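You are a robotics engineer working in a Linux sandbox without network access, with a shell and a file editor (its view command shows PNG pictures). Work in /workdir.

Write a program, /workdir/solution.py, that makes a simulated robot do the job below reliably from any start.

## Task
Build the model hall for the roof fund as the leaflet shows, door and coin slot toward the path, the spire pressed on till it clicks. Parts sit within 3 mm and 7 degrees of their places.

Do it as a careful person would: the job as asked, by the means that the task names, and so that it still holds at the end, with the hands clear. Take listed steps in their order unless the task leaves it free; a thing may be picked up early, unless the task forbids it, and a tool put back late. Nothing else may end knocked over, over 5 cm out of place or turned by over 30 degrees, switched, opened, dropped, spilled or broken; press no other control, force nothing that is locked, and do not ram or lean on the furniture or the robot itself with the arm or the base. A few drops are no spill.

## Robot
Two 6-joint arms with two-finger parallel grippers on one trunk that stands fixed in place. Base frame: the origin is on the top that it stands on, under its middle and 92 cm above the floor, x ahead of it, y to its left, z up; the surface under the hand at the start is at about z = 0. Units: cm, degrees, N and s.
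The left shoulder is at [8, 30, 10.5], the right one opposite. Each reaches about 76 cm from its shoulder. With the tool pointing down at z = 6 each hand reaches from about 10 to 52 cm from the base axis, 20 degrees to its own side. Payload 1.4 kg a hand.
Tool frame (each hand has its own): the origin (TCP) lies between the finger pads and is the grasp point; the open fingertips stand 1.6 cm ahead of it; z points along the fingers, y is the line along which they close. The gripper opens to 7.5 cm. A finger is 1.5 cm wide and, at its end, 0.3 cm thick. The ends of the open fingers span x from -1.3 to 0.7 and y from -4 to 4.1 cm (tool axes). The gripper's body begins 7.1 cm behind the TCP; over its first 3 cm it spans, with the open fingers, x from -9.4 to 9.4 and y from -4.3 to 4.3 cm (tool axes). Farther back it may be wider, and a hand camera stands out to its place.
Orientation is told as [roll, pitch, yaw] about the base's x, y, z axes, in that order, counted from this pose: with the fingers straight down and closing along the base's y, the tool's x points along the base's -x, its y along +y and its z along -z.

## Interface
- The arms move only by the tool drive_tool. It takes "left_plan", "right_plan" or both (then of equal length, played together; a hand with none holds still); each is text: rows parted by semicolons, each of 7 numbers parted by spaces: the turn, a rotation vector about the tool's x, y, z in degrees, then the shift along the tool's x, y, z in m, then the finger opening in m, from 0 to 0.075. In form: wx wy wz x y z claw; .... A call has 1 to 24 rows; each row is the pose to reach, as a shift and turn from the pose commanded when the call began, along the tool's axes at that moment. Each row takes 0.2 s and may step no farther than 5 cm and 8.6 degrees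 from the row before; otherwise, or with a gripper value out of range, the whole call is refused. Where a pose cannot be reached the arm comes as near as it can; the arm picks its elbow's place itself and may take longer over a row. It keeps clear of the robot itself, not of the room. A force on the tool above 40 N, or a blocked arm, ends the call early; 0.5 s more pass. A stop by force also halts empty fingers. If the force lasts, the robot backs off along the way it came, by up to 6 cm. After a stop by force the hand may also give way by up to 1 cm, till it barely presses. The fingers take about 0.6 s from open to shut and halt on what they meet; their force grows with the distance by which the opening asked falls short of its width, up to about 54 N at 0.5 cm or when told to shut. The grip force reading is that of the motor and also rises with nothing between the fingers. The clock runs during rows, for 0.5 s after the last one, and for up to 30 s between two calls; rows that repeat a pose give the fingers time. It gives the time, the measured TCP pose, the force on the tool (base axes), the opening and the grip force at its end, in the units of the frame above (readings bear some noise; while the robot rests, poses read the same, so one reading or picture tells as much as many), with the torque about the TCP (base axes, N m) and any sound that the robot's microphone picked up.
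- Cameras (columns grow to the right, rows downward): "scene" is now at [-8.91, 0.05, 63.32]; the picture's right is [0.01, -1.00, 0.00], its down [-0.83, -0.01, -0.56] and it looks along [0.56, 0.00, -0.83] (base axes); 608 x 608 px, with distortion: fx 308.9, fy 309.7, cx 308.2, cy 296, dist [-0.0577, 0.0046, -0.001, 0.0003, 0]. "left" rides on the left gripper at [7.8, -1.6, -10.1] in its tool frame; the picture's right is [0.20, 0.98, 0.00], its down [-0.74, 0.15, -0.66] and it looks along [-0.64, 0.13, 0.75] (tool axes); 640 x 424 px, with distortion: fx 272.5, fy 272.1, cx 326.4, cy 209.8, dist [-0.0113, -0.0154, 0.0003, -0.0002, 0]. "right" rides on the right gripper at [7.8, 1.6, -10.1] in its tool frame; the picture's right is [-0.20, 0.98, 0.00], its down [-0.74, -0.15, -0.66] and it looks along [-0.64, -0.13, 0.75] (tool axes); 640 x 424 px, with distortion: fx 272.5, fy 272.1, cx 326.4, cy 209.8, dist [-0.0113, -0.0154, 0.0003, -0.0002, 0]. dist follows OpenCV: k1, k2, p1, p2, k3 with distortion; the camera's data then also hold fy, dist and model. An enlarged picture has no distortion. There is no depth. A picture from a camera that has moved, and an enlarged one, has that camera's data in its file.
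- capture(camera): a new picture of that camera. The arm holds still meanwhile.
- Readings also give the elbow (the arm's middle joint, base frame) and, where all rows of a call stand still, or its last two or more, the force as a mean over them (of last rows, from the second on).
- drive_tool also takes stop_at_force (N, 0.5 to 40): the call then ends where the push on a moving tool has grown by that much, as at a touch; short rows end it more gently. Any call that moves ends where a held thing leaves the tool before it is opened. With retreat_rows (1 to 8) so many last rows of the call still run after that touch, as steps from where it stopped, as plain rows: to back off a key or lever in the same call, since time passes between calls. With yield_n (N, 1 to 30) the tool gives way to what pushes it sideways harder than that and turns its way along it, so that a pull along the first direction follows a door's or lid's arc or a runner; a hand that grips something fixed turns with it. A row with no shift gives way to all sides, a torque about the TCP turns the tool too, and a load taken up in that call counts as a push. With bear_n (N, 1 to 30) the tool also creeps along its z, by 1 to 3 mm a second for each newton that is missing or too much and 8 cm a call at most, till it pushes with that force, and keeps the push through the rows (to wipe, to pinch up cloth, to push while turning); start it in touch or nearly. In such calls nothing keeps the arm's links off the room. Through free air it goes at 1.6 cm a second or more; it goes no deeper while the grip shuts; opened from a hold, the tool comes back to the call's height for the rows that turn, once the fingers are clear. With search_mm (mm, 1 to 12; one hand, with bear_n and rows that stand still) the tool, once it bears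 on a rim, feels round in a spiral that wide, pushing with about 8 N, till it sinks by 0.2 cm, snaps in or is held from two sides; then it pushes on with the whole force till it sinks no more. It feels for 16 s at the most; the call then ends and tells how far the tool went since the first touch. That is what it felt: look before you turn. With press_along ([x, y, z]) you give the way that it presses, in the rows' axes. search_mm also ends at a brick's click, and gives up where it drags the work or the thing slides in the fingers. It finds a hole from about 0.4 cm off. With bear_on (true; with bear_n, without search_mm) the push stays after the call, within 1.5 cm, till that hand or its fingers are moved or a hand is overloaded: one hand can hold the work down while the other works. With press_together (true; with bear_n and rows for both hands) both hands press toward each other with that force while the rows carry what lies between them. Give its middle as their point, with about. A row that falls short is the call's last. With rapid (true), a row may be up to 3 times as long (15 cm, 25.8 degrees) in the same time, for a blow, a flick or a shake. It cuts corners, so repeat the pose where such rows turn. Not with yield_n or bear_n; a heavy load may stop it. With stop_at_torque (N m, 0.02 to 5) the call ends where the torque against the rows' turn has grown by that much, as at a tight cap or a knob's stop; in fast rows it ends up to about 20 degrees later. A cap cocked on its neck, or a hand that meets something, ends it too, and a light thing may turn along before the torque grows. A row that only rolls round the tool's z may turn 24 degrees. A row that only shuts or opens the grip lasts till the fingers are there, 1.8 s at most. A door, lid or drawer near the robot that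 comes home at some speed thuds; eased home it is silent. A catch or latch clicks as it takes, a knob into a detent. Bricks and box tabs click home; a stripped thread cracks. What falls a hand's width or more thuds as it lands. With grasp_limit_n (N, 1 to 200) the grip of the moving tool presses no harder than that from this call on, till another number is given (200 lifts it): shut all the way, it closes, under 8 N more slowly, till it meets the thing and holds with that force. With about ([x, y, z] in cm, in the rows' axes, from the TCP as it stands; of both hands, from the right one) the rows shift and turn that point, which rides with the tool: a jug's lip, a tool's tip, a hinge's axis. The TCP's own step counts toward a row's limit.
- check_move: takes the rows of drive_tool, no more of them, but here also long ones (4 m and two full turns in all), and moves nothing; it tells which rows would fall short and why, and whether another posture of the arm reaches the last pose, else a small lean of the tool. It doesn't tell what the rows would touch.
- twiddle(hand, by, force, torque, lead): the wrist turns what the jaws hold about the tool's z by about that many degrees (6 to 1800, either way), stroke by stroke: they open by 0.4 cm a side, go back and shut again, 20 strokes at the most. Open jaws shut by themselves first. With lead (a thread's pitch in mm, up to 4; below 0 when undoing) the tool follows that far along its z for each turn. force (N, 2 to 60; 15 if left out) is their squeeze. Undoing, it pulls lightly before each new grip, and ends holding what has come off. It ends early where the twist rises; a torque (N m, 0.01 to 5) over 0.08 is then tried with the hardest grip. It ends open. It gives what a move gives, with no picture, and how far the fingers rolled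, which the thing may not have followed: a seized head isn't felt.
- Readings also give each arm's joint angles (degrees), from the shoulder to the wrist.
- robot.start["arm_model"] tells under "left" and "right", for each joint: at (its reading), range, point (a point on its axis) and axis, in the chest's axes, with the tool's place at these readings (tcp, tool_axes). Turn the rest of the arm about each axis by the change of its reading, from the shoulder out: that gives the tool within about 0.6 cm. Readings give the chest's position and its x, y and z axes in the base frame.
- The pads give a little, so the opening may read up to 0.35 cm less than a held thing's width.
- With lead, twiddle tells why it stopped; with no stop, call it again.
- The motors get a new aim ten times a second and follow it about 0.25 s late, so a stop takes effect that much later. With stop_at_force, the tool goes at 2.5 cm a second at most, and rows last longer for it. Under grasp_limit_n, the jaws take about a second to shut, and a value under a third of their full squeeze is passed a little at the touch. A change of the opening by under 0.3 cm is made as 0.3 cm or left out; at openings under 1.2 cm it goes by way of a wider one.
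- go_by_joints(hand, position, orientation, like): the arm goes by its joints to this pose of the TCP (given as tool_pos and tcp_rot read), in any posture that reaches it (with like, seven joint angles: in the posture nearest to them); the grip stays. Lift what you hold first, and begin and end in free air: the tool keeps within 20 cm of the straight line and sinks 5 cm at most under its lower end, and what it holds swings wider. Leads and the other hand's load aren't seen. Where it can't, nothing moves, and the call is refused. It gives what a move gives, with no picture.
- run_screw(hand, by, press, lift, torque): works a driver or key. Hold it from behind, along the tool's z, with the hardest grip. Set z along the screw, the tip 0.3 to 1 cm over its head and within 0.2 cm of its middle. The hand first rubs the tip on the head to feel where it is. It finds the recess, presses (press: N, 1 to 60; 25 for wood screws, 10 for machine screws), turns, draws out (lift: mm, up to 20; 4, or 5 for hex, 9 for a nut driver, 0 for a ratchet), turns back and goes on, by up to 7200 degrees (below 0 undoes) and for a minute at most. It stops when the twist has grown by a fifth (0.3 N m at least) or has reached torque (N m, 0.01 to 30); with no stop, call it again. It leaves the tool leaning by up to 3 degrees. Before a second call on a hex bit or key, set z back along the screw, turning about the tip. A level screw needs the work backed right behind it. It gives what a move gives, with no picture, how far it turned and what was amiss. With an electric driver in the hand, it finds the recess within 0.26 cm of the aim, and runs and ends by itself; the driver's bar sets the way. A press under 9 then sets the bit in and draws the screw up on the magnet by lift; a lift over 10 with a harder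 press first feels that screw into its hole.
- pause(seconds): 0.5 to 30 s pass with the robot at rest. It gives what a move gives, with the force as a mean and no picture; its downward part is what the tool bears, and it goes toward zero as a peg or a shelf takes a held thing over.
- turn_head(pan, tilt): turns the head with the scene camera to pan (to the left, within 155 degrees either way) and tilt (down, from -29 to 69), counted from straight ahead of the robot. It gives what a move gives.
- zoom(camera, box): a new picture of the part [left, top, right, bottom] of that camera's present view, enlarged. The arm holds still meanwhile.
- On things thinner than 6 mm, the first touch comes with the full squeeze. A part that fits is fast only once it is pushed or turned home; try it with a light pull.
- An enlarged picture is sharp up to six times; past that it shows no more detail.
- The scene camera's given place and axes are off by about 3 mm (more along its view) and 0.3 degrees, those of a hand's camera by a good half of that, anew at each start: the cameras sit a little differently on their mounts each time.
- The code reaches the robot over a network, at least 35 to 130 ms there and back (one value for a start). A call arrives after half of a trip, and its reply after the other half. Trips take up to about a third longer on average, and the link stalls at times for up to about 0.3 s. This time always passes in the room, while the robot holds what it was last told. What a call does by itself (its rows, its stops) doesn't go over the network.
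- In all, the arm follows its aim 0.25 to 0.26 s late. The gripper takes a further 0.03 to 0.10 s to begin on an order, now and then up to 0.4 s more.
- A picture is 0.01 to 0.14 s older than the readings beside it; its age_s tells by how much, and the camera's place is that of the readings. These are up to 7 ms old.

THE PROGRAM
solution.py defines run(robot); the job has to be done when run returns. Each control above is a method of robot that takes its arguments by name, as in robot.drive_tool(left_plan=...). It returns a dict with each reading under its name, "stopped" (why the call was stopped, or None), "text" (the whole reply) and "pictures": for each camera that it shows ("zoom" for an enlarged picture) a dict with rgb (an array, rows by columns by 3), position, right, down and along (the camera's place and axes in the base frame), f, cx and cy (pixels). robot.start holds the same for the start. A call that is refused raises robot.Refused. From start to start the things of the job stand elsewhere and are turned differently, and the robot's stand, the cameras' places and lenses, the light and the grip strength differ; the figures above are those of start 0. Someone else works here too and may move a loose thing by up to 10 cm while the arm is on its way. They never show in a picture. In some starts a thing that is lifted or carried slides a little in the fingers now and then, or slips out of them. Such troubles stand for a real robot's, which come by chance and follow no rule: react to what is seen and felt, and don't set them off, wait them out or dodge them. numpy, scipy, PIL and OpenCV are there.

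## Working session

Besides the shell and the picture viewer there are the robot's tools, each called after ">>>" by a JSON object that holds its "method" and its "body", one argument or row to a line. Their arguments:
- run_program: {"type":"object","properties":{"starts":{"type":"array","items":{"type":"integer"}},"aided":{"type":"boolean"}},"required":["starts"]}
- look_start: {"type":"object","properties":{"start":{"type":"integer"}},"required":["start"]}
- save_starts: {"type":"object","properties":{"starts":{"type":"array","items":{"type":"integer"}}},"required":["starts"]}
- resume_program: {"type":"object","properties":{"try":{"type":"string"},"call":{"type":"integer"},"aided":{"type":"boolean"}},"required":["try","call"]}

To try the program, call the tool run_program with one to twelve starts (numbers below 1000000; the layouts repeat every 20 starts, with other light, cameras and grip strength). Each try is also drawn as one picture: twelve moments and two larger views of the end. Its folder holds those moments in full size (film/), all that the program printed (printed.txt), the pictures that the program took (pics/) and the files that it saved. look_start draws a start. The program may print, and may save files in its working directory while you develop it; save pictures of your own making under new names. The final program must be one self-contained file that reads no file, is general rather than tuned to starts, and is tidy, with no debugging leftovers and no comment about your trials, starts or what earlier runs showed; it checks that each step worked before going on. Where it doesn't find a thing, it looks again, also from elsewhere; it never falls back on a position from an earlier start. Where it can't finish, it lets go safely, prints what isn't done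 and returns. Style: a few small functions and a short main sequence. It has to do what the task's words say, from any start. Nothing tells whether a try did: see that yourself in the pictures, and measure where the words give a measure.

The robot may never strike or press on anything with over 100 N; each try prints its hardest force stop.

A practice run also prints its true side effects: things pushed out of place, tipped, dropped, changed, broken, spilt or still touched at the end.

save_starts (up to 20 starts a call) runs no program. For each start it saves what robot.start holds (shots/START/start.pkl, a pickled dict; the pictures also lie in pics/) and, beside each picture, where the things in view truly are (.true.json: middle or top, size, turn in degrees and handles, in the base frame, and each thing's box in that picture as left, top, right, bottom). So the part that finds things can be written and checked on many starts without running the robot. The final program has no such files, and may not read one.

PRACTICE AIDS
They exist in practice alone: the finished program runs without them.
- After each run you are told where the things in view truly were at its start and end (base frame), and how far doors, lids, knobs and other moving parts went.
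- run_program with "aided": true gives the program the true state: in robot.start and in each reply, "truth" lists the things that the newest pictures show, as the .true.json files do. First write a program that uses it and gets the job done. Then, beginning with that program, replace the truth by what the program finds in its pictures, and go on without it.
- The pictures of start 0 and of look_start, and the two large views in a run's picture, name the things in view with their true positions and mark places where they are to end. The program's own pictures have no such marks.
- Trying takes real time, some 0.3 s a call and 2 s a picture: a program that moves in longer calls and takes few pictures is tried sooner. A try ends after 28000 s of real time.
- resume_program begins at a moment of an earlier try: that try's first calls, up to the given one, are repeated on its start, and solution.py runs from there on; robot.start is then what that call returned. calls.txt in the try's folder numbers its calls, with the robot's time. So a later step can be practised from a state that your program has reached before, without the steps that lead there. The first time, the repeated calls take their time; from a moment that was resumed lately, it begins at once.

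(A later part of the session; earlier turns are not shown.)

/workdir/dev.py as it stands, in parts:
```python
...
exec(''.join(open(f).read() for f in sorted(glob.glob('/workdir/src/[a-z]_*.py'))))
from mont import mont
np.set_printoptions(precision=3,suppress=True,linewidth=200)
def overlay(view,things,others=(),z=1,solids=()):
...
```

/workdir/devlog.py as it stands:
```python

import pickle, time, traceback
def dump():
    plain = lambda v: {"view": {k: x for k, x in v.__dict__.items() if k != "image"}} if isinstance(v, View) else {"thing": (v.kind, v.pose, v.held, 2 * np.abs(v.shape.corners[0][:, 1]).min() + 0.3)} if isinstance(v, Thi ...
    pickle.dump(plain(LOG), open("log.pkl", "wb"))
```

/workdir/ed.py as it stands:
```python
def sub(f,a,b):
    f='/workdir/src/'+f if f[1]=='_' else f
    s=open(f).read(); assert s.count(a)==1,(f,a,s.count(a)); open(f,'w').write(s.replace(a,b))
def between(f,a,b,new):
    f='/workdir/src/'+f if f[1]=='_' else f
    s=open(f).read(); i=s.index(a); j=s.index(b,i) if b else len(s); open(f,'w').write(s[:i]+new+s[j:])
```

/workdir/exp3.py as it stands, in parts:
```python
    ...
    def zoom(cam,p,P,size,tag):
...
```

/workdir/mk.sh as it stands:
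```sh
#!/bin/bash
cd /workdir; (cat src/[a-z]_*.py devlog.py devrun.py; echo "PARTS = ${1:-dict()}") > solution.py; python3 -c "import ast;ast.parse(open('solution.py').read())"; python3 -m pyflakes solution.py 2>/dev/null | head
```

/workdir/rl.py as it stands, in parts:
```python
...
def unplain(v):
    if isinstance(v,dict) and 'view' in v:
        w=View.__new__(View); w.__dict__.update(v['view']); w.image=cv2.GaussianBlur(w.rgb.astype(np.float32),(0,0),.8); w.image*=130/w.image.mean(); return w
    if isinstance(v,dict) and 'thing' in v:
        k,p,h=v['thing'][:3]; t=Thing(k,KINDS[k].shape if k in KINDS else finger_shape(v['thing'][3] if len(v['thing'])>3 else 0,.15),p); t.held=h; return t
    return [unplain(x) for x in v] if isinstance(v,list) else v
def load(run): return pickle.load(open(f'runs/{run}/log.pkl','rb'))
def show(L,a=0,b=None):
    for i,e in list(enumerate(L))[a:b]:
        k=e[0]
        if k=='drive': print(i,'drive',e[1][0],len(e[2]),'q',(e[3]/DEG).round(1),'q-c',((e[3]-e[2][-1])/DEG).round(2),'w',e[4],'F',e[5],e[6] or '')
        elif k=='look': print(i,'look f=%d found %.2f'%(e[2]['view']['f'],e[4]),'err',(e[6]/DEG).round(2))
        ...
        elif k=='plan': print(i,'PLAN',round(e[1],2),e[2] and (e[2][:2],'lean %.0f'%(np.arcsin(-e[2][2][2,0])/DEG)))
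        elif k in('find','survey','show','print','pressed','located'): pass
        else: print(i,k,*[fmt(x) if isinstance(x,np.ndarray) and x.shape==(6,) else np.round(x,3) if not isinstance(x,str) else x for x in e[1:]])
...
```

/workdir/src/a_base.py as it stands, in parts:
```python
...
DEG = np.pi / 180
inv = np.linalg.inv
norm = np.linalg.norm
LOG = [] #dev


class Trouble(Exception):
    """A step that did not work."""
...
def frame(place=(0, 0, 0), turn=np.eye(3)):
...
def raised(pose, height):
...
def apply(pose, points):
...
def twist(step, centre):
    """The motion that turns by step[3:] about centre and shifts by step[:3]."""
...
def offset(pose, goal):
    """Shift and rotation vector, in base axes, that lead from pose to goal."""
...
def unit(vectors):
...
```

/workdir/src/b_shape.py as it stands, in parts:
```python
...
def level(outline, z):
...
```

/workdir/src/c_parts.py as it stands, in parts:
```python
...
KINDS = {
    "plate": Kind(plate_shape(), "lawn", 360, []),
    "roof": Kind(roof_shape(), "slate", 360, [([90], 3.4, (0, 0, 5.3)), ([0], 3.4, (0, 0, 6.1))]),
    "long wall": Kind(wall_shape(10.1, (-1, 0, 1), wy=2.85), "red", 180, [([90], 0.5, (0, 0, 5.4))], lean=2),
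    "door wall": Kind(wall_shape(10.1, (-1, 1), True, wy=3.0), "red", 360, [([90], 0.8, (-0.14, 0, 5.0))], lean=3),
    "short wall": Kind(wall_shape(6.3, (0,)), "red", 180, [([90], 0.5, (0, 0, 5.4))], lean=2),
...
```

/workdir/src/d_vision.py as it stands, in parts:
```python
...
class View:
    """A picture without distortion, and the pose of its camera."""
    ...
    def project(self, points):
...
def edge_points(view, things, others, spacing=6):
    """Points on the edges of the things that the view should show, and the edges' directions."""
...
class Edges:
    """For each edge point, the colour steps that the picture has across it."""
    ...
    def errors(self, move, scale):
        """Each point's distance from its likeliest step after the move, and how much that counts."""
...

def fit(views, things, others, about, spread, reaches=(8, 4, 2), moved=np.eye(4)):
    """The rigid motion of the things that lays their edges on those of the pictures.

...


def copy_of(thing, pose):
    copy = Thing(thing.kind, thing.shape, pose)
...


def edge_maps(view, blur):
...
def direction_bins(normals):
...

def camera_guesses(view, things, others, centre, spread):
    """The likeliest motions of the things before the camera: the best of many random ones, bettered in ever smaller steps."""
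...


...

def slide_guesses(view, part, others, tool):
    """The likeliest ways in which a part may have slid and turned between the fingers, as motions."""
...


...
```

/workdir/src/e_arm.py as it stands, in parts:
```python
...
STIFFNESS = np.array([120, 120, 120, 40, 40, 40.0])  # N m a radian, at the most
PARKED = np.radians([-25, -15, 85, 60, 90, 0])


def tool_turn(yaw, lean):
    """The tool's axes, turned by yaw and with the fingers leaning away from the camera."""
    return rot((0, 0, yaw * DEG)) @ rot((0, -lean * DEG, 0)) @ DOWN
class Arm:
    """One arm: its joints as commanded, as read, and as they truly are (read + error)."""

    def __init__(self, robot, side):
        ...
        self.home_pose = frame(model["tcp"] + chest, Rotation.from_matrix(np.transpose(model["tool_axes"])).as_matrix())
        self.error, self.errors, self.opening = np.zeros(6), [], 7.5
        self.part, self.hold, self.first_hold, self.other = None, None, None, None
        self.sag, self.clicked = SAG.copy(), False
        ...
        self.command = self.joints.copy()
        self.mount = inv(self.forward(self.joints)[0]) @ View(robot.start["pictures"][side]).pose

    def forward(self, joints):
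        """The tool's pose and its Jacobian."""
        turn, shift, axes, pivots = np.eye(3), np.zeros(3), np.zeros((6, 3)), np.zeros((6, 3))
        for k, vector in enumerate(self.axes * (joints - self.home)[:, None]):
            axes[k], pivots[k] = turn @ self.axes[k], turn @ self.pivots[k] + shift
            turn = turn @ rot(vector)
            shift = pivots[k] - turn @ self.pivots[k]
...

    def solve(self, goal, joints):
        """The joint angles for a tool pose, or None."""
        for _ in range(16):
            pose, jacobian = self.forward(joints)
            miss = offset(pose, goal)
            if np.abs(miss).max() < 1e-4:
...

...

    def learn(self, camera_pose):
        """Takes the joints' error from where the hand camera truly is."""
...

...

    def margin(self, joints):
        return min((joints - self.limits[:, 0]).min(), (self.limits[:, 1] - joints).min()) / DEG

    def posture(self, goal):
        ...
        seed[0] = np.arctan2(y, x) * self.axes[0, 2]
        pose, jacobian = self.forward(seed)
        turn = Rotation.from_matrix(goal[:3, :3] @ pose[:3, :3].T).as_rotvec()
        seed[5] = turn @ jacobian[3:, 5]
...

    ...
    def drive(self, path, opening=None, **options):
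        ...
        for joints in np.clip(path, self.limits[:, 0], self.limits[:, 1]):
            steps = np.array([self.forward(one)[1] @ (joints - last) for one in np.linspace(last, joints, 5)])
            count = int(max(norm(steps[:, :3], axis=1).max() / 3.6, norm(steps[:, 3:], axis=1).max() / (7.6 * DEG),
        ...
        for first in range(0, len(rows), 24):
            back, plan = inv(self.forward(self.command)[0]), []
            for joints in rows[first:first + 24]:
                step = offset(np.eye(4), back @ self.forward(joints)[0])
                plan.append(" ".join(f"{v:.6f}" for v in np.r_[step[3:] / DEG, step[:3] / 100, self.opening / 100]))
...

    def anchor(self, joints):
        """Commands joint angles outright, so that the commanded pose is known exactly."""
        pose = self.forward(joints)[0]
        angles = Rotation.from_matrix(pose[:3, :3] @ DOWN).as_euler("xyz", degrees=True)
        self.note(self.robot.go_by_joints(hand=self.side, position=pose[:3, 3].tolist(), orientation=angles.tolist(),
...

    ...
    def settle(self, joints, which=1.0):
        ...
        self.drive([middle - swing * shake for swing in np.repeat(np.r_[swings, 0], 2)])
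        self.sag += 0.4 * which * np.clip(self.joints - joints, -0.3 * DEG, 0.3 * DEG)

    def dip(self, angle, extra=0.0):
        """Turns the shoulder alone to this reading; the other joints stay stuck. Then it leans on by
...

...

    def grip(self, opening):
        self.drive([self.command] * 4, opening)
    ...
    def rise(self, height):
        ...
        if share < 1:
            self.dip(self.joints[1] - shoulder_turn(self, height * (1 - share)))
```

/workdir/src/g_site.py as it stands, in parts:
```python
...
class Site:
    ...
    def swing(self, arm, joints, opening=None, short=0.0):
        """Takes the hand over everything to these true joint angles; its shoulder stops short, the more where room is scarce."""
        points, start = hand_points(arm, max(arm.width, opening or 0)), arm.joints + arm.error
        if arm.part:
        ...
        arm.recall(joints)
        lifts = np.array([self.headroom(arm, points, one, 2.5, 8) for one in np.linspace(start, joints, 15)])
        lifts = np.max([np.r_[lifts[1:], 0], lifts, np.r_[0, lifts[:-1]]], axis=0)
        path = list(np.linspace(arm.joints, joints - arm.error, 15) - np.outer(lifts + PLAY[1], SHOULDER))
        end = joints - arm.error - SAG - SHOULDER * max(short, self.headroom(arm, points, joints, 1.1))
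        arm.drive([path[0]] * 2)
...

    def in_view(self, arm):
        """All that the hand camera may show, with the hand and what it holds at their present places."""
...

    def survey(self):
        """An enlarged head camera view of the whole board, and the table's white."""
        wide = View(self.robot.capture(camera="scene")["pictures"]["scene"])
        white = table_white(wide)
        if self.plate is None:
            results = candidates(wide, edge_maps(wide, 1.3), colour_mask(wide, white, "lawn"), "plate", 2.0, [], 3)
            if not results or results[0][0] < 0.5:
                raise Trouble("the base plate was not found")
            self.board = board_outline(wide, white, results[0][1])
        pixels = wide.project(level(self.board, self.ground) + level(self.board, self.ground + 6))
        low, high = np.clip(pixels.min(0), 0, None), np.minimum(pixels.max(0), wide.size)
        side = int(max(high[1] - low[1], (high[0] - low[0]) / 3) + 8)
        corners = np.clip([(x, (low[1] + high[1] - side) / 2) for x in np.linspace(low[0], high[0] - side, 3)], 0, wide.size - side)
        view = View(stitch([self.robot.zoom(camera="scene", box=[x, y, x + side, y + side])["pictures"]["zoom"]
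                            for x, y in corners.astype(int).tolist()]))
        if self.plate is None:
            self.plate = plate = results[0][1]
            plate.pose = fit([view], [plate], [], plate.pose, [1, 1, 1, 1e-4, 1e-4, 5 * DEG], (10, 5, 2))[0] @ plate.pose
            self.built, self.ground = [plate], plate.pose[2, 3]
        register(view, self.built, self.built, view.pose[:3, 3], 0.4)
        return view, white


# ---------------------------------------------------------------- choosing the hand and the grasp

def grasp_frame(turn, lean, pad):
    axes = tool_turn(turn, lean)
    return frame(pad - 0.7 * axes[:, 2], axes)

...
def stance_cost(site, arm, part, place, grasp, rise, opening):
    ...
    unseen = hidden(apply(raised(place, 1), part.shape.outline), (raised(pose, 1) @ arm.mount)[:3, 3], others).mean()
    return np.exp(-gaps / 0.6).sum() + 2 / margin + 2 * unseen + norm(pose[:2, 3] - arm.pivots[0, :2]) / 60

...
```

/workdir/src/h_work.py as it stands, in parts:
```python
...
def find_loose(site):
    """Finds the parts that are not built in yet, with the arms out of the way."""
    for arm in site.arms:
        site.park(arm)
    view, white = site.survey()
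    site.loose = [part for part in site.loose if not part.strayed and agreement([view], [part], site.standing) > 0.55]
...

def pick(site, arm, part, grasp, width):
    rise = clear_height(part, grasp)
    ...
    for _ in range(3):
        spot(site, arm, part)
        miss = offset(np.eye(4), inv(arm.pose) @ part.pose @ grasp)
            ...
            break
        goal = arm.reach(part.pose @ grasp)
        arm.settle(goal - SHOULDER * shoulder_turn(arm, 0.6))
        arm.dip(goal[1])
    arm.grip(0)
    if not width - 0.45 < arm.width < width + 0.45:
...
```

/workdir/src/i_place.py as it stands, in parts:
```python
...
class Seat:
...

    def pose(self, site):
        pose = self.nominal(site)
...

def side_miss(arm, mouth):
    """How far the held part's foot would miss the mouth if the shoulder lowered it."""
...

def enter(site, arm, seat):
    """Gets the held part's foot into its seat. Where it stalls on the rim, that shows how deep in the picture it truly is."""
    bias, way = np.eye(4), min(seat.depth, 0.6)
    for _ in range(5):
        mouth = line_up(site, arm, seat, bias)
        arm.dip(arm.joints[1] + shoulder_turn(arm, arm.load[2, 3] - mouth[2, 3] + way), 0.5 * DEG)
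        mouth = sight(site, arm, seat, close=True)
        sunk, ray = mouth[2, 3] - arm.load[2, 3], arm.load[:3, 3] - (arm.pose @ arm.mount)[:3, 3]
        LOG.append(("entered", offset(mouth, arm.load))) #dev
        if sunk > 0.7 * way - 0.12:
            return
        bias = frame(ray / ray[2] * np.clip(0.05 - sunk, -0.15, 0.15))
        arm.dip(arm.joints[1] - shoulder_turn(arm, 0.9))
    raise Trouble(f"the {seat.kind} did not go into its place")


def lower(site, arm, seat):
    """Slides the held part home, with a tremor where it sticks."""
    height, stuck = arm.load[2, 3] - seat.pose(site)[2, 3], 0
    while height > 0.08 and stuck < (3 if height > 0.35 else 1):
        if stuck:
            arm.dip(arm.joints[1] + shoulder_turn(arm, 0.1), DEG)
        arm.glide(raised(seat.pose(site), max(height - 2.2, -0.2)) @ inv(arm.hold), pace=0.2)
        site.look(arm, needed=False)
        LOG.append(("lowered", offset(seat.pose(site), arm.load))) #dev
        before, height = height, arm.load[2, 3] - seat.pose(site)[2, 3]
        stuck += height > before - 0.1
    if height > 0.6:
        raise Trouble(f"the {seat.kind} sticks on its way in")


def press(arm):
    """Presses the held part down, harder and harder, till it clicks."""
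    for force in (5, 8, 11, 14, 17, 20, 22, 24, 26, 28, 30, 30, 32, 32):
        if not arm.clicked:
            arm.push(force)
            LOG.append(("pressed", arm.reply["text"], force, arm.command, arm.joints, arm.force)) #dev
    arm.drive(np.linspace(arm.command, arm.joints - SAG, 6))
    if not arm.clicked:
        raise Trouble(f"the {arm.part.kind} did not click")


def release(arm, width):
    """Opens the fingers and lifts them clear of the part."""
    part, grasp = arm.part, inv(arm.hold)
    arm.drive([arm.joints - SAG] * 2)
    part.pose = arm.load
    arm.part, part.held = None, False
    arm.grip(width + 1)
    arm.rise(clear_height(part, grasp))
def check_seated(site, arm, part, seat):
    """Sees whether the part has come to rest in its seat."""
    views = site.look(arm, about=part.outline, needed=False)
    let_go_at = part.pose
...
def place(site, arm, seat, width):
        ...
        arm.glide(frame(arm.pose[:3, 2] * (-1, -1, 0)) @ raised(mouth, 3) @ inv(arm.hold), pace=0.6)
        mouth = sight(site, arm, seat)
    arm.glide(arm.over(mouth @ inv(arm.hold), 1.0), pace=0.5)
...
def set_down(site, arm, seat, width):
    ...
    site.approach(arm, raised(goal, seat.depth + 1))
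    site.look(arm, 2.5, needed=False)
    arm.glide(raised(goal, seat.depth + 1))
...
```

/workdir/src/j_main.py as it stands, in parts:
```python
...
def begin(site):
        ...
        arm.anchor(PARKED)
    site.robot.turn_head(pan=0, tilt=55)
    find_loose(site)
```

View /workdir/pics/m.png

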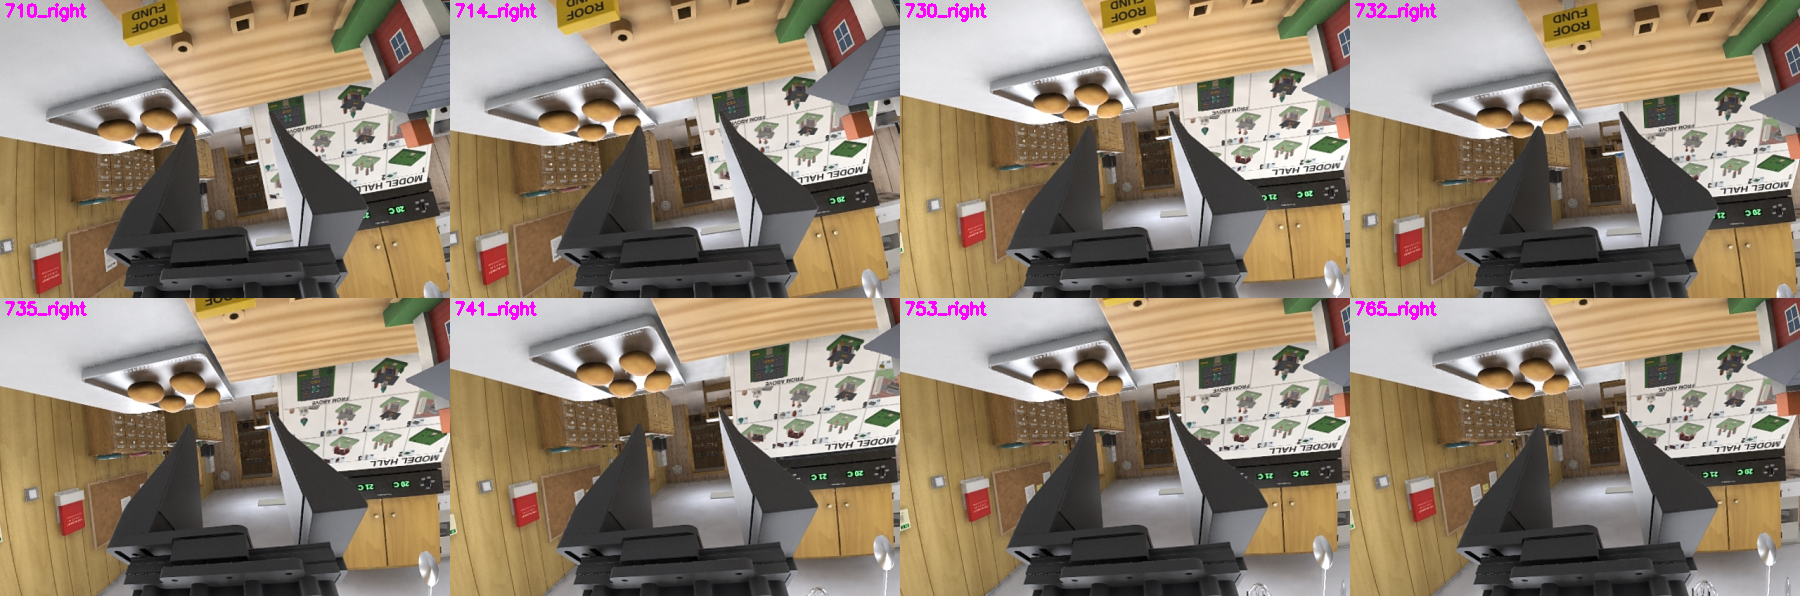

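```bash
cd /workdir; cp -r src src_014; cat > e1.py <<'E'
from ed import *
# ---- vision
between('d_vision.py','def fit(views','def copy_of','''def fit(views, things, others, about, spread, reaches=(8, 4, 2), moved=np.eye(4), expected=np.eye(4)):
    """The rigid motion of the things that lays their edges on those of the pictures.

    spread is the doubt (cm, radians) about the expected motion, along the axes of the pose about or as a
    covariance; moved is a first guess. Returns the motion and the share of the edge points that were found."""
    axes = np.kron(np.eye(2), about[:3, :3])
    stiffness = axes @ inv(spread if np.ndim(spread) == 2 else np.diag(np.square(spread))) @ axes.T
    rest = [other for other in others if other not in things]
    found = 0.0
    for reach in reaches:
        copies = [copy_of(thing, moved @ thing.pose) for thing in things]
        edges, move = [Edges(view, copies, rest, reach + 1) for view in views], np.eye(4)
        for scale in np.geomspace(reach, max(reach / 3, 0.9), 5):
            pose = move @ moved @ about
            matrix, pull = stiffness.copy(), stiffness @ offset(pose, expected @ about)
            for one in edges:
                gaps, weights = one.errors(move, scale)
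                rows = one.jacobian(move, pose[:3, 3])
                weighted = rows.T * weights * one.trust / (1.5 * scale) ** 2
                matrix += weighted @ rows
                pull += weighted @ gaps
            move = twist(np.linalg.solve(matrix, pull), pose[:3, 3]) @ move
        moved = move @ moved
        found = (sum(one.trust[one.errors(move, 2.0)[1] > 0.25].sum() for one in edges)
                 / (sum(one.trust.sum() for one in edges) + 5))
    return moved, found


def certainty(view, things, others, centre):
    """How sharply the things' edges tell the camera's pose, as the inverse of a covariance."""
    edges = Edges(view, things, others, 3)
    rows = edges.jacobian(np.eye(4), centre)
    return rows.T * edges.errors(np.eye(4), 2.0)[1] * edges.trust @ rows / 12


''')
between('d_vision.py','def camera_guesses','def slide_guesses','''def camera_guesses(view, things, others, centre, doubt):
    """The likeliest motions of the things before the camera: the best of many random ones, bettered in ever smaller steps."""
    edges, random = Edges(view, things, others, 0), np.random.default_rng(0)
    chosen = random.permutation(len(edges.points))[:200]
    points, bins, rows = edges.points[chosen], direction_bins(edges.normals[chosen]), edges.jacobian(np.eye(4), centre)[chosen]
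    steps, wander = np.zeros((1, 6)), np.trace(rows @ doubt @ rows.T) / len(rows)

    def score(maps, trials):
        pixels = view.project(points + trials[:, None, :3] + np.cross(trials[:, None, 3:], points - centre))
        pixels = np.clip(np.round(pixels).astype(int), 0, view.size - 1)
        return maps[bins, pixels[..., 1], pixels[..., 0]].mean(1)

    many = int(np.clip(60 * wander, 1000, 40000))
    for blur, stray, count, keep in ((5, 999, many, many // 200 + 20), (4, 5, 50, 30), (2.5, 3, 60, 20), (2, 2, 100, 10), (1.5, 1, 100, 3)):
        scatter, maps = inv(inv(doubt) + rows.T @ rows / len(rows) / (stray / 2) ** 2), edge_maps(view, blur)
        trials = steps[:, None] + random.multivariate_normal(np.zeros(6), scatter, (len(steps), count))
        scores = np.concatenate([score(maps, some) for some in np.array_split(trials.reshape(-1, 6), count * len(steps) // 500)])
        if len(steps) > 1:
            scores = scores.reshape(-1, count)
            trials, scores = trials[np.arange(len(steps)), scores.argmax(1)], scores.max(1)
        steps = trials.reshape(-1, 6)[np.argsort(-scores)[:keep]]
    return [twist(step, centre) for step in steps]


def register(view, things, others, centre, doubt, guess=np.eye(4)):
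    """The motion of known things that shows how the camera is off, and the share of their edges that were found.

    doubt is the covariance of the camera's pose about centre."""
    def refine(start, reaches):
        riders = [copy_of(o, o.pose if o.held else start @ o.pose) for o in others if o not in things]
        motion, found = fit([view], things, riders, frame(centre), doubt, reaches, start)
        step = offset(frame(centre), motion @ frame(centre))
        return found - 0.003 * step @ inv(doubt) @ step, motion, found

    results = [refine(guess, (6, 4, 2))]
    if results[0][0] < 0.8 and len(edge_points(view, things, others)[0]) >= 25:
        results += [refine(start, (4, 3, 2)) for start in camera_guesses(view, things, others, centre, 2 * doubt)]
    return max(results, key=lambda result: result[0])[1:]


''')
# ---- arm
sub('e_arm.py','''PARKED = np.radians([-25, -15, 85, 60, 90, 0])
''','''PARKED = np.radians([-25, -15, 85, 60, 90, 0])
# how far the joints' readings, the hand camera's mount and the head camera's idea of the room may be off
FAULTS = np.r_[np.array([1.5, 1.5, 1.5, 2.5, 2.5, 4]) * DEG, np.repeat([0.25, 0.6 * DEG, 0.5, 0.3 * DEG], 3)]
SLACK = np.diag(np.repeat([0.11, 0.35 * DEG], 3) ** 2)  # the part of the tool's pose that no calibration tells
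''')
sub('e_arm.py','''"""One arm: its joints as commanded, as read, and as they truly are (read + error)."""''','''"""One arm: its joints as commanded and as read, its calibration, and the error that the last look showed beyond that."""''')
sub('e_arm.py','''        self.error, self.errors, self.opening = np.zeros(6), [], 7.5
''','''        self.fault, self.covariance, self.sightings = np.zeros(18), np.diag(FAULTS ** 2), []
        self.tool_fault, self.room_fault = np.eye(4), np.eye(4)
        self.error, self.opening = np.zeros(6), 7.5
''')
sub('e_arm.py','self.mount = inv(self.forward(self.joints)[0])','self.mount = inv(self.reckon(self.joints)[0])')
sub('e_arm.py','''    def forward(self, joints):
        """The tool's pose and its Jacobian."""''','''    def reckon(self, joints):
        """The tool's pose as the robot reckons it, and its Jacobian."""''')
sub('e_arm.py','''    def solve(self, goal, joints):''','''    def forward(self, joints):
        """The tool's pose by the calibration, and its Jacobian."""
        pose, jacobian = self.reckon(joints + self.fault[:6])
        return self.room_fault @ pose @ self.tool_fault, jacobian

    def solve(self, goal, joints):''')
sub('e_arm.py','''        pose, jacobian = self.forward(joints)
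        weights = np.repeat([1 / 0.008''','''        pose, jacobian = self.reckon(joints)
        weights = np.repeat([1 / 0.008''')
between('e_arm.py','    def learn(self, camera_pose)','    def margin(','''    def sensitivity(self, joints):
        """The tool's pose, and how it changes with each number of the calibration."""
        pose, jacobian = self.forward(joints)
        room = np.eye(6)
        room[:3, 3:] = np.cross(np.eye(3), pose[:3, 3]).T
        return pose, np.hstack([jacobian, np.kron(np.eye(2), pose[:3, :3]), room])

    def doubt(self):
        """The covariance of the tool's pose before a look."""
        rows = self.sensitivity(self.joints)[1]
        return rows @ self.covariance @ rows.T + SLACK

    def learn(self, pose, sharpness):
        """Calibrates the arm anew with one more sighting of the tool's true pose."""
        self.sightings = [one for one in self.sightings if norm(one[0] - self.joints) > 0.2]
        self.sightings.append((self.joints, pose, sharpness @ inv(np.eye(6) + SLACK @ sharpness)))
        for _ in range(4):
            matrix, pull = np.diag(FAULTS ** -2), -self.fault / FAULTS ** 2
            for joints, seen, weight in self.sightings:
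                expected, rows = self.sensitivity(joints)
                miss = offset(expected, seen)
                weighted = rows.T @ weight / (1 + (len(self.sightings) > 5) * miss @ weight @ miss / 40)
                matrix, pull = matrix + weighted @ rows, pull + weighted @ miss
            self.covariance = inv(matrix)
            self.fault = self.fault + self.covariance @ pull
            self.tool_fault, self.room_fault = (twist(step, np.zeros(3)) for step in self.fault[6:].reshape(2, 6))
            if np.abs(self.covariance @ pull / FAULTS).max() < 0.3:
                break
        self.believe(pose)

    def believe(self, pose):
        joints = self.solve(pose, self.joints)
        self.error = np.zeros(6) if joints is None else joints - self.joints

''')
sub('e_arm.py','''        pose, jacobian = self.forward(seed)
''','''        pose, jacobian = self.reckon(seed)
''')
sub('e_arm.py','steps = np.array([self.forward(one)[1]','steps = np.array([self.reckon(one)[1]')
sub('e_arm.py','back, plan = inv(self.forward(self.command)[0]), []','back, plan = inv(self.reckon(self.command)[0]), []')
sub('e_arm.py','back @ self.forward(joints)[0])','back @ self.reckon(joints)[0])')
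sub('e_arm.py','''        pose = self.forward(joints)[0]
        angles =''','''        pose = self.reckon(joints)[0]
        angles =''')
sub('e_arm.py','self.sag += 0.4 * which * np.clip(self.joints - joints, -0.3 * DEG, 0.3 * DEG)','self.sag += 0.5 * which * np.clip(self.joints - joints, -0.5 * DEG, 0.5 * DEG)')
between('e_arm.py','    def dip(self','    def grip(','''    def dip(self, drop):
        """Lowers or lifts the hand by the shoulder alone; the other joints stay stuck."""
        start, turn = self.joints[1], -drop / self.forward(self.joints)[1][2, 1]
        rest, way = self.joints - np.where(WRIST, self.sag, SAG), np.sign(turn)
        turns = np.linspace(0, turn, int(abs(turn) / (0.25 * DEG)) + 2) + way * 0.9 * PLAY[1]
        self.drive([rest] + [rest + SHOULDER * one for one in np.r_[turns, turns[-1]]])
        for _ in range(3 * (drop < 0)):
            short = self.joints[1] - start - turn
            if short > 0.3 * DEG:
                self.drive([self.command - SHOULDER * min(short, DEG)] * 2)

    def push(self, force):
        """Presses straight down with about this force, with a tremor that lets the joints give way to a guiding edge."""
        wrench = np.r_[self.force + (0, 0, -force), self.reply[f"{self.side}_torque"]] * (0.01, 0.01, 0.01, 1, 1, 1)
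        aim = self.command + self.reckon(self.joints)[1].T @ wrench / STIFFNESS
        tremor = 0.65 * PLAY * (-1) ** ((np.arange(9)[:, None] + np.arange(6)) // 2)
        self.drive(np.r_[np.linspace(self.command, aim, 4)[1:], aim + tremor, [aim] * 3])

    def relax(self):
        self.drive(np.linspace(self.command, self.joints - self.sag, 4)[1:])

''')
sub('e_arm.py','self.dip(self.joints[1] - shoulder_turn(self, height * (1 - share)))','self.dip(-height * (1 - share))')
E
python3 e1.py; grep -n "dip(\|shoulder_turn\|recall\|doubt" src/[g-j]*.py | cut -c1-150
```

```text
src/g_site.py:68:        arm.recall(joints)
src/g_site.py:89:    def locate(self, arm, view, doubt):
src/g_site.py:94:        found = register(view, marks, self.in_view(arm), arm.pose[:3, 3], doubt)
src/g_site.py:109:    def look(self, arm, doubt=0.8, about=None, needed=True):
src/g_site.py:113:        located = self.locate(arm, wide, doubt)
src/h_work.py:23:def shoulder_turn(arm, drop):
src/h_work.py:28:def spot(site, arm, part, doubt=0.8, close=False):
src/h_work.py:29:    views = site.look(arm, doubt, part.outline if close else None)
src/h_work.py:38:    spot(site, arm, part, doubt=2.5)
src/h_work.py:49:        arm.settle(goal - SHOULDER * shoulder_turn(arm, 0.6))
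src/h_work.py:50:        arm.dip(goal[1])
src/i_place.py:42:def sight(site, arm, seat, doubt=0.8, close=False):
src/i_place.py:45:    views = site.look(arm, doubt, np.vstack([apply(arm.load, corners), apply(raised(mouth, -0.6), corners)]) if close else None)
src/i_place.py:54:    turn = shoulder_turn(arm, arm.load[2, 3] - mouth[2, 3])
src/i_place.py:82:        arm.dip(arm.joints[1] + shoulder_turn(arm, arm.load[2, 3] - mouth[2, 3] + way), 0.5 * DEG)
src/i_place.py:89:        arm.dip(arm.joints[1] - shoulder_turn(arm, 0.9))
src/i_place.py:98:            arm.dip(arm.joints[1] + shoulder_turn(arm, 0.1), DEG)
src/i_place.py:150:    mouth = sight(site, arm, seat, doubt=2.5)
```

```bash
cd /workdir; cat > e2.py <<'E'
from ed import *
sub('g_site.py','        arm.recall(joints)\n','        arm.error = np.zeros(6)\n')
sub('g_site.py','''start = hand_points(arm, max(arm.width, opening or 0)), arm.joints + arm.error''','''start = hand_points(arm, max(arm.width, opening or 0)), arm.joints''')
sub('g_site.py','np.linspace(arm.joints, joints - arm.error, 15)','np.linspace(start, joints, 15)')
sub('g_site.py','end = joints - arm.error - SAG','end = joints - SAG')
sub('g_site.py','to these true joint angles','to these joint angles')
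between('g_site.py','    def locate(self','    def in_view(','''    def marks(self):
        return [thing for thing in self.standing if not thing.strayed]

    def locate(self, arm, view):
        """Tells from a picture of the hand camera where the hand truly is; False if the picture is not as it should be.
        A loose part that is missing where it stood is marked, and no longer gone by."""
        for _ in range(2):
            guess, arm.error = arm.pose, np.zeros(6)
            view.pose, others = arm.pose @ arm.mount, self.in_view(arm)
            motion, found = register(view, self.marks(), others, arm.pose[:3, 3], arm.doubt(), arm.pose @ inv(guess))
            arm.believe(inv(motion) @ arm.pose)
            view.pose, others = arm.pose @ arm.mount, self.in_view(arm)
            LOG.append(("located", found, offset(np.eye(4), inv(arm.pose) @ motion @ arm.pose), np.sqrt(np.diag(arm.doubt())))) #dev
            gone = [part for part in self.loose if 0.4 < found < 0.85 and part in self.marks()
                    and len(edge_points(view, [part], others)[0]) > 25 and agreement([view], [part], others) < 0.25]
            if len(gone) != 1:
                break
            gone[0].strayed = True
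            LOG.append(("strayed " + gone[0].kind, found)) #dev
        self.found = found #dev
        if found > 0.7:
            arm.learn(arm.pose, certainty(view, self.marks(), others, arm.pose[:3, 3]))
        elif found < 0.55:
            arm.error = np.zeros(6)
        return found >= 0.55 or len(edge_points(view, self.marks(), others)[0]) < 40

    def look(self, arm, about=None, marks=None, needed=True):
        """Pictures of the hand camera, which also tell where the hand truly is: a wide one, and one enlarged about some points."""
        wide = View(self.robot.capture(camera=arm.side)["pictures"][arm.side])
        views, located = [wide], self.locate(arm, wide)
        found = self.found #dev
        wide.pose = arm.pose @ arm.mount
        if about is not None and located:
            pixels = np.clip(wide.project(about), 0, wide.size)
            half = wide.size / 2 * np.clip(((np.ptp(pixels, axis=0) + 24) / wide.size).max(), 0.25, 0.8)
            middle = np.clip((pixels.min(0) + pixels.max(0)) / 2, half, wide.size - half)
            box = [int(value) for value in np.r_[middle - half, middle + half]]
            views.append(View(self.robot.zoom(camera=arm.side, box=box)["pictures"]["zoom"]))
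            views[1].pose = wide.pose
            motion, found = fit(views, marks or self.marks(), self.in_view(arm), frame(arm.pose[:3, 3]), arm.doubt(), (4, 2),
                                expected=arm.pose @ inv(arm.forward(arm.joints)[0]))
            if found > 0.5:
                arm.believe(inv(motion) @ arm.pose)
        for view in views:
            view.pose = arm.pose @ arm.mount
            LOG.append(("look", arm.side, view, [copy_of(t, t.pose) for t in self.in_view(arm)], found, arm.joints, arm.error, arm.pose)) #dev
        if needed and not located:
            raise Trouble("the hand camera does not show what it should")
        return views

    def calibrate(self, arm):
        """Looks at the board from above, from some places and turned in some ways, to learn how the arm's readings are off."""
        for aside, yaw in ((0, 0), (14, 50), (-14, -50), (0, 90), (6, -30), (-6, 30)):
            goal = frame(apply(self.plate.pose, (4, aside, 19)), tool_turn(yaw * np.sign(-arm.pivots[0, 1]), 14))
            joints = arm.posture(goal)
            if joints is not None and arm.margin(joints) > 2 and len(arm.sightings) < 3:
                self.swing(arm, joints)
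                self.look(arm, needed=False)
        self.park(arm)
        if not arm.sightings:
            raise Trouble(f"the {arm.side} hand camera does not show the board")

''')
between('g_site.py','    def survey(self','# ---------------------------------------------------------------- choosing','''    def survey(self):
        """An enlarged head camera view of the whole board, with the arms out of the way, and the table's white."""
        for arm in self.arms:
            self.park(arm)
        wide = View(self.robot.capture(camera="scene")["pictures"]["scene"])
        white = table_white(wide)
        if self.plate is None:
            results = candidates(wide, edge_maps(wide, 1.3), colour_mask(wide, white, "lawn"), "plate", 2.0, [], 3)
            if not results or results[0][0] < 0.5:
                raise Trouble("the base plate was not found")
            self.board = board_outline(wide, white, results[0][1])
        pixels = wide.project(level(self.board, self.ground) + level(self.board, self.ground + 6))
        low, high = np.clip(pixels.min(0), 0, None), np.minimum(pixels.max(0), wide.size)
        side = int(max(high[1] - low[1], (high[0] - low[0]) / 3) + 8)
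        corners = np.clip([(x, (low[1] + high[1] - side) / 2) for x in np.linspace(low[0], high[0] - side, 3)], 0, wide.size - side)
        view = View(stitch([self.robot.zoom(camera="scene", box=[x, y, x + side, y + side])["pictures"]["zoom"]
                            for x, y in corners.astype(int).tolist()]))
        if self.plate is None:
            self.plate = plate = results[0][1]
            plate.pose = fit([view], [plate], [], plate.pose, [1, 1, 1, 1e-4, 1e-4, 5 * DEG], (10, 5, 2))[0] @ plate.pose
            self.built, self.ground = [plate], plate.pose[2, 3]
        shift = fit([view], [self.plate], self.built, self.plate.pose, [0.2, 0.2, 1e-3, 1e-4, 1e-4, DEG], (6, 3, 2))[0]
        view.pose = inv(shift) @ view.pose
        LOG.append(("plate shift", offset(self.plate.pose, shift @ self.plate.pose))) #dev
        return view, white


''')
sub('g_site.py','''    return np.exp(-gaps / 0.6).sum() + 2 / margin + 2 * unseen +''','''    return np.exp(-gaps / 0.6).sum() + 2 / margin + 4 * unseen +''')
sub('h_work.py','''    """Finds the parts that are not built in yet, with the arms out of the way."""
    for arm in site.arms:
        site.park(arm)
    view, white''','''    """Finds the parts that are not built in yet."""
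    view, white''')
between('h_work.py','def shoulder_turn','def pick(','''def spot(site, arm, part, close=False):
    views = site.look(arm, part.outline if close else None)
    if site.refit(arm, views, part, KINDS[part.kind].standing * (1, 1, 1, 1, 1, 0.2), (5, 3, 2)) < 0.55:
        part.strayed = True
        raise Trouble(f"the {part.kind} is not where it was")


''')
sub('h_work.py','spot(site, arm, part, doubt=2.5)','spot(site, arm, part)')
sub('h_work.py','''        goal = arm.reach(part.pose @ grasp)
        arm.settle(goal - SHOULDER * shoulder_turn(arm, 0.6))
        arm.dip(goal[1])
''','''        arm.settle(arm.reach(arm.over(part.pose @ grasp, 0.6)))
        arm.dip(arm.pose[2, 3] - (part.pose @ grasp)[2, 3])
''')
between('i_place.py','def sight(','def side_miss','''def sight(site, arm, seat, close=False):
    """Looks at the held part and its seat; gives the part's pose at the mouth of the seat."""
    mouth, corners = raised(seat.pose(site), seat.depth), arm.part.shape.outline
    about = np.vstack([apply(arm.load, corners), apply(raised(mouth, -0.6), corners)])
    views = site.look(arm, about if close else None, seat.marks(site))
    for mate in seat.mates(site) if close else []:
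        site.refit(arm, views, mate, BUILT_IN, (3, 2))
    site.check_hold(arm, views)
    return raised(seat.pose(site), seat.depth)


''')
sub('i_place.py','''    turn = shoulder_turn(arm, arm.load[2, 3] - mouth[2, 3])
''','''    turn = (mouth[2, 3] - arm.load[2, 3]) / arm.forward(arm.joints)[1][2, 1]
''')
sub('i_place.py','''    def pose(self, site):''','''    def marks(self, site):
        """The built parts to go by: those on the roof for a seat up there, else those below it."""
        upper = [thing for thing in site.built if thing.kind in ("roof", "chimney", "tower", "spire")]
        if self.kind == "roof":
            return site.marks()
        return [thing for thing in site.built if (thing in upper) == (self.base != "plate")]

    def pose(self, site):''')
between('i_place.py','def enter(','def release(','''def enter(site, arm, seat):
    """Gets the held part's foot into its seat. A picture tells least about the way along the line of sight,
    so that is where it tries next if the foot stalls on the rim."""
    way, ray, side = min(seat.depth, 0.6), unit((arm.load - arm.pose @ arm.mount)[:3, 3] * (1, 1, 0)), 0
    for bias in (0, 0.13, -0.13, 0.26, -0.26):
        mouth = line_up(site, arm, seat, frame(ray * bias * side))
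        arm.dip(arm.load[2, 3] - mouth[2, 3] + way)
        for force in (5, 8, 11):
            if mouth[2, 3] - arm.load[2, 3] < 0.7 * way:
                arm.push(force)
                LOG.append(("pushed", force, mouth[2, 3] - arm.load[2, 3], arm.force)) #dev
        arm.relax()
        mouth = sight(site, arm, seat, close=True)
        sunk = mouth[2, 3] - arm.load[2, 3]
        LOG.append(("entered", offset(mouth, arm.load))) #dev
        if sunk > 0.7 * way - 0.1:
            return
        side = side or np.sign(sunk - 0.05)
        arm.dip(-0.9)
    raise Trouble(f"the {seat.kind} did not go into its place")


def lower(site, arm, seat):
    """Slides the held part home, with a tremor where it sticks."""
    height, stuck = arm.load[2, 3] - seat.pose(site)[2, 3], 0
    while height > 0.08 and stuck < (4 if height > 0.3 else 2 if height > 0.15 else 1):
        if stuck:
            arm.push(2 + 2 * stuck)
            arm.relax()
        else:
            arm.glide(raised(seat.pose(site), max(height - 2.2, -0.2)) @ inv(arm.hold), pace=0.2)
        site.look(arm, needed=False)
        LOG.append(("lowered", offset(seat.pose(site), arm.load), stuck)) #dev
        before, height = height, arm.load[2, 3] - seat.pose(site)[2, 3]
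        stuck = stuck + 1 if height > before - 0.1 else 0
    if height > 0.6:
        raise Trouble(f"the {seat.kind} sticks on its way in")


def press(arm):
    """Presses the held part down, harder and harder, till it clicks."""
    for force in (6, 10, 13, 16, 19, 22, 24, 26, 28, 30, 30):
        if not arm.clicked:
            arm.push(force)
            LOG.append(("pressed", arm.clicked, force, arm.force)) #dev
    arm.relax()
    if not arm.clicked:
        raise Trouble(f"the {arm.part.kind} did not click")


''')
sub('i_place.py','''    arm.drive([arm.joints - SAG] * 2)
    part.pose = arm.load
    arm.part, part.held = None, False
''','''    arm.relax()
    part.pose = arm.load
    arm.part, part.held, arm.sag = None, False, SAG.copy()
''')
sub('i_place.py','''    arm.drive([arm.joints - SAG] * 2)
    height =''','''    arm.relax()
    height =''')
sub('i_place.py','site.look(arm, about=part.outline, needed=False)','site.look(arm, part.outline, seat.marks(site), needed=False)')
sub('i_place.py','mouth = sight(site, arm, seat, doubt=2.5)','mouth = sight(site, arm, seat)')
sub('i_place.py','site.look(arm, 2.5, needed=False)','site.look(arm, needed=False)')
sub('j_main.py','''    site.robot.turn_head(pan=0, tilt=55)
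    find_loose(site)
''','''    site.robot.turn_head(pan=0, tilt=55)
    find_loose(site)
    for arm in site.arms:
        site.calibrate(arm)
''')
sub('a_base.py','LOG = [] #dev\n','')
open('devlog.py','w').write('''

import pickle, time, traceback
def plain(v):
    if isinstance(v, View):
        d = {k: x for k, x in v.__dict__.items() if k not in ("image", "rgb")}
        return {"view": dict(d, jpg=cv2.imencode(".jpg", v.rgb, [cv2.IMWRITE_JPEG_QUALITY, 97, cv2.IMWRITE_JPEG_SAMPLING_FACTOR, cv2.IMWRITE_JPEG_SAMPLING_FACTOR_444])[1])}
    if isinstance(v, Thing):
        return {"thing": (v.kind, v.pose, v.held, 2 * np.abs(v.shape.corners[0][:, 1]).min() + 0.3, v.strayed)}
    return [plain(x) for x in v] if isinstance(v, (list, tuple)) else v
class Log:
    def append(self, entry):
        with open("log.pkl", "ab") as file:
            pickle.dump(plain(entry), file)
LOG = Log()
''')
sub('dev.py',"from mont import mont","from mont import mont\nLOG=[]")
sub('rl.py',"w.__dict__.update(v['view']); ","w.__dict__.update(v['view']); w.rgb=cv2.imdecode(w.jpg,1) if 'jpg' in v['view'] else w.rgb; ")
sub('rl.py',"t.held=h; return t","t.held=h; t.strayed=len(v['thing'])>4 and v['thing'][4]; return t")
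sub('rl.py',"def load(run): return pickle.load(open(f'runs/{run}/log.pkl','rb'))","""def load(run):
    L=[]; f=open(f'runs/{run}/log.pkl','rb')
    while True:
        try: L.append(pickle.load(f))
        except Exception: return L[0] if len(L)==1 else L""")
sub('rl.py',"'print','pressed','located'","'print'")
E
python3 e2.py; cat t4.py | head -40; cat tplan.py
```

```text
from rl import *
import dev
rng=np.random.default_rng(1)
V=[]
for run in sorted(glob.glob('runs/01[23]_start*')):
    L=load(run[5:]); last=None
    for i,e in enumerate(L):
        if e[0]=='look' and e[2]['view']['f']<300 and (last is None or norm(last-e[5])>.3):
            last=e[5]; V.append((run[5:],i,e))
print(len(V)); doubt=float(sys.argv[1]); k=float(sys.argv[2]); bad=0; n=0; T=0
for run,i,e in V[int(sys.argv[3])::int(sys.argv[4])]:
    e=unplain(e); v,TH=e[2],e[3]; P0=v.pose.copy(); hand=TH[-1]; tcp=hand.pose[:3,3]
    st=[t for t in TH if not t.held]; held=[t for t in TH if t.held]; H0=[t.pose.copy() for t in held]
    f0=register(v,st,TH,tcp,2.5); P1=v.pose.copy(); M0=P1@inv(P0); out=[]
    for _ in range(2):
        M=twist(np.r_[unit(rng.normal(size=3))*1.3*k,unit(rng.normal(size=3))*4.5*DEG*k],tcp)@M0; v.pose=M@P0
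        for t,h in zip(held,H0): t.pose=M@h
        t0=time.time(); f=register(v,st,TH,apply(M,tcp),doubt); T+=time.time()-t0; d=norm(apply(v.pose@inv(P1),tcp)-tcp); out.append((round(float(f),2),round(float(d),2))); n+=1; bad+=d>.2
    if max(o[1] for o in out)>.2 or norm(apply(M0,tcp)-tcp)>.2 or f0<.8: print(run,i,'was %.2f now %.2f moved %.2f'%(e[4],f0,norm(apply(M0,tcp)-tcp)),out,len(edge_points(v,st,TH)[0]))
print(bad,n,T/n)
from dev import *
def layout(off):
    class R: start=pickle.load(open('shots/0/start.pkl','rb'))
    S=Site(R); S.ground=2; S.board=np.array([[19.2,36.6],[19.2,-25.9],[53,-25.9],[53,36.6]])+off
    mk=lambda k,x,y:Thing(k,KINDS[k].shape,upright(x+off[0],y+off[1],2))
    S.plate=mk('plate',29.3,5.2); S.built=[S.plate]
    S.loose=[mk(*a) for a in [('post',23.8,-9.8),('post',23.8,-15.3),('post',29.3,-9.8),('post',29.3,-15.3),('door wall',23.8,25.2),('long wall',29.8,25.2),('short wall',35.8,21.2),('short wall',35.8,30.7),('roof',44.3,-15.3),('tower',45.8,31.2),('chimney',45.8,19.2),('step',45.8,11.2),('sign',23.8,-21.8),('tree',30.3,-21.8),('spire',45.8,25.2)]]
    return S
def fake(S,plan):
    c,p,a,g,w,seat=plan; ang=lambda P:(np.arctan2(-P[0,1],P[1,1])/DEG).round(); P=seat.pose(S)
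    print('   %-10s %.2f %s lean %.0f yaw %.0f->%.0f'%(p.kind,c,a.side,np.arcsin(-g[2,0])/DEG,ang(p.pose@g),ang(P@g)),(a.posture(p.pose@g)/DEG).round()[3:],(a.posture(P@g)/DEG).round()[3:],'%.1fs'%(time.time()-t))
    p.pose=P; return p
if __name__=='__main__':
  import dev
  dev.transfer=fake
  for off in eval(sys.argv[1]):
    S=layout(np.array(off)); print(off)
    for seat in LEAFLET[slice(*map(int,sys.argv[2:] or [15]))]:
        t=time.time(); fit_in(S,seat)
```

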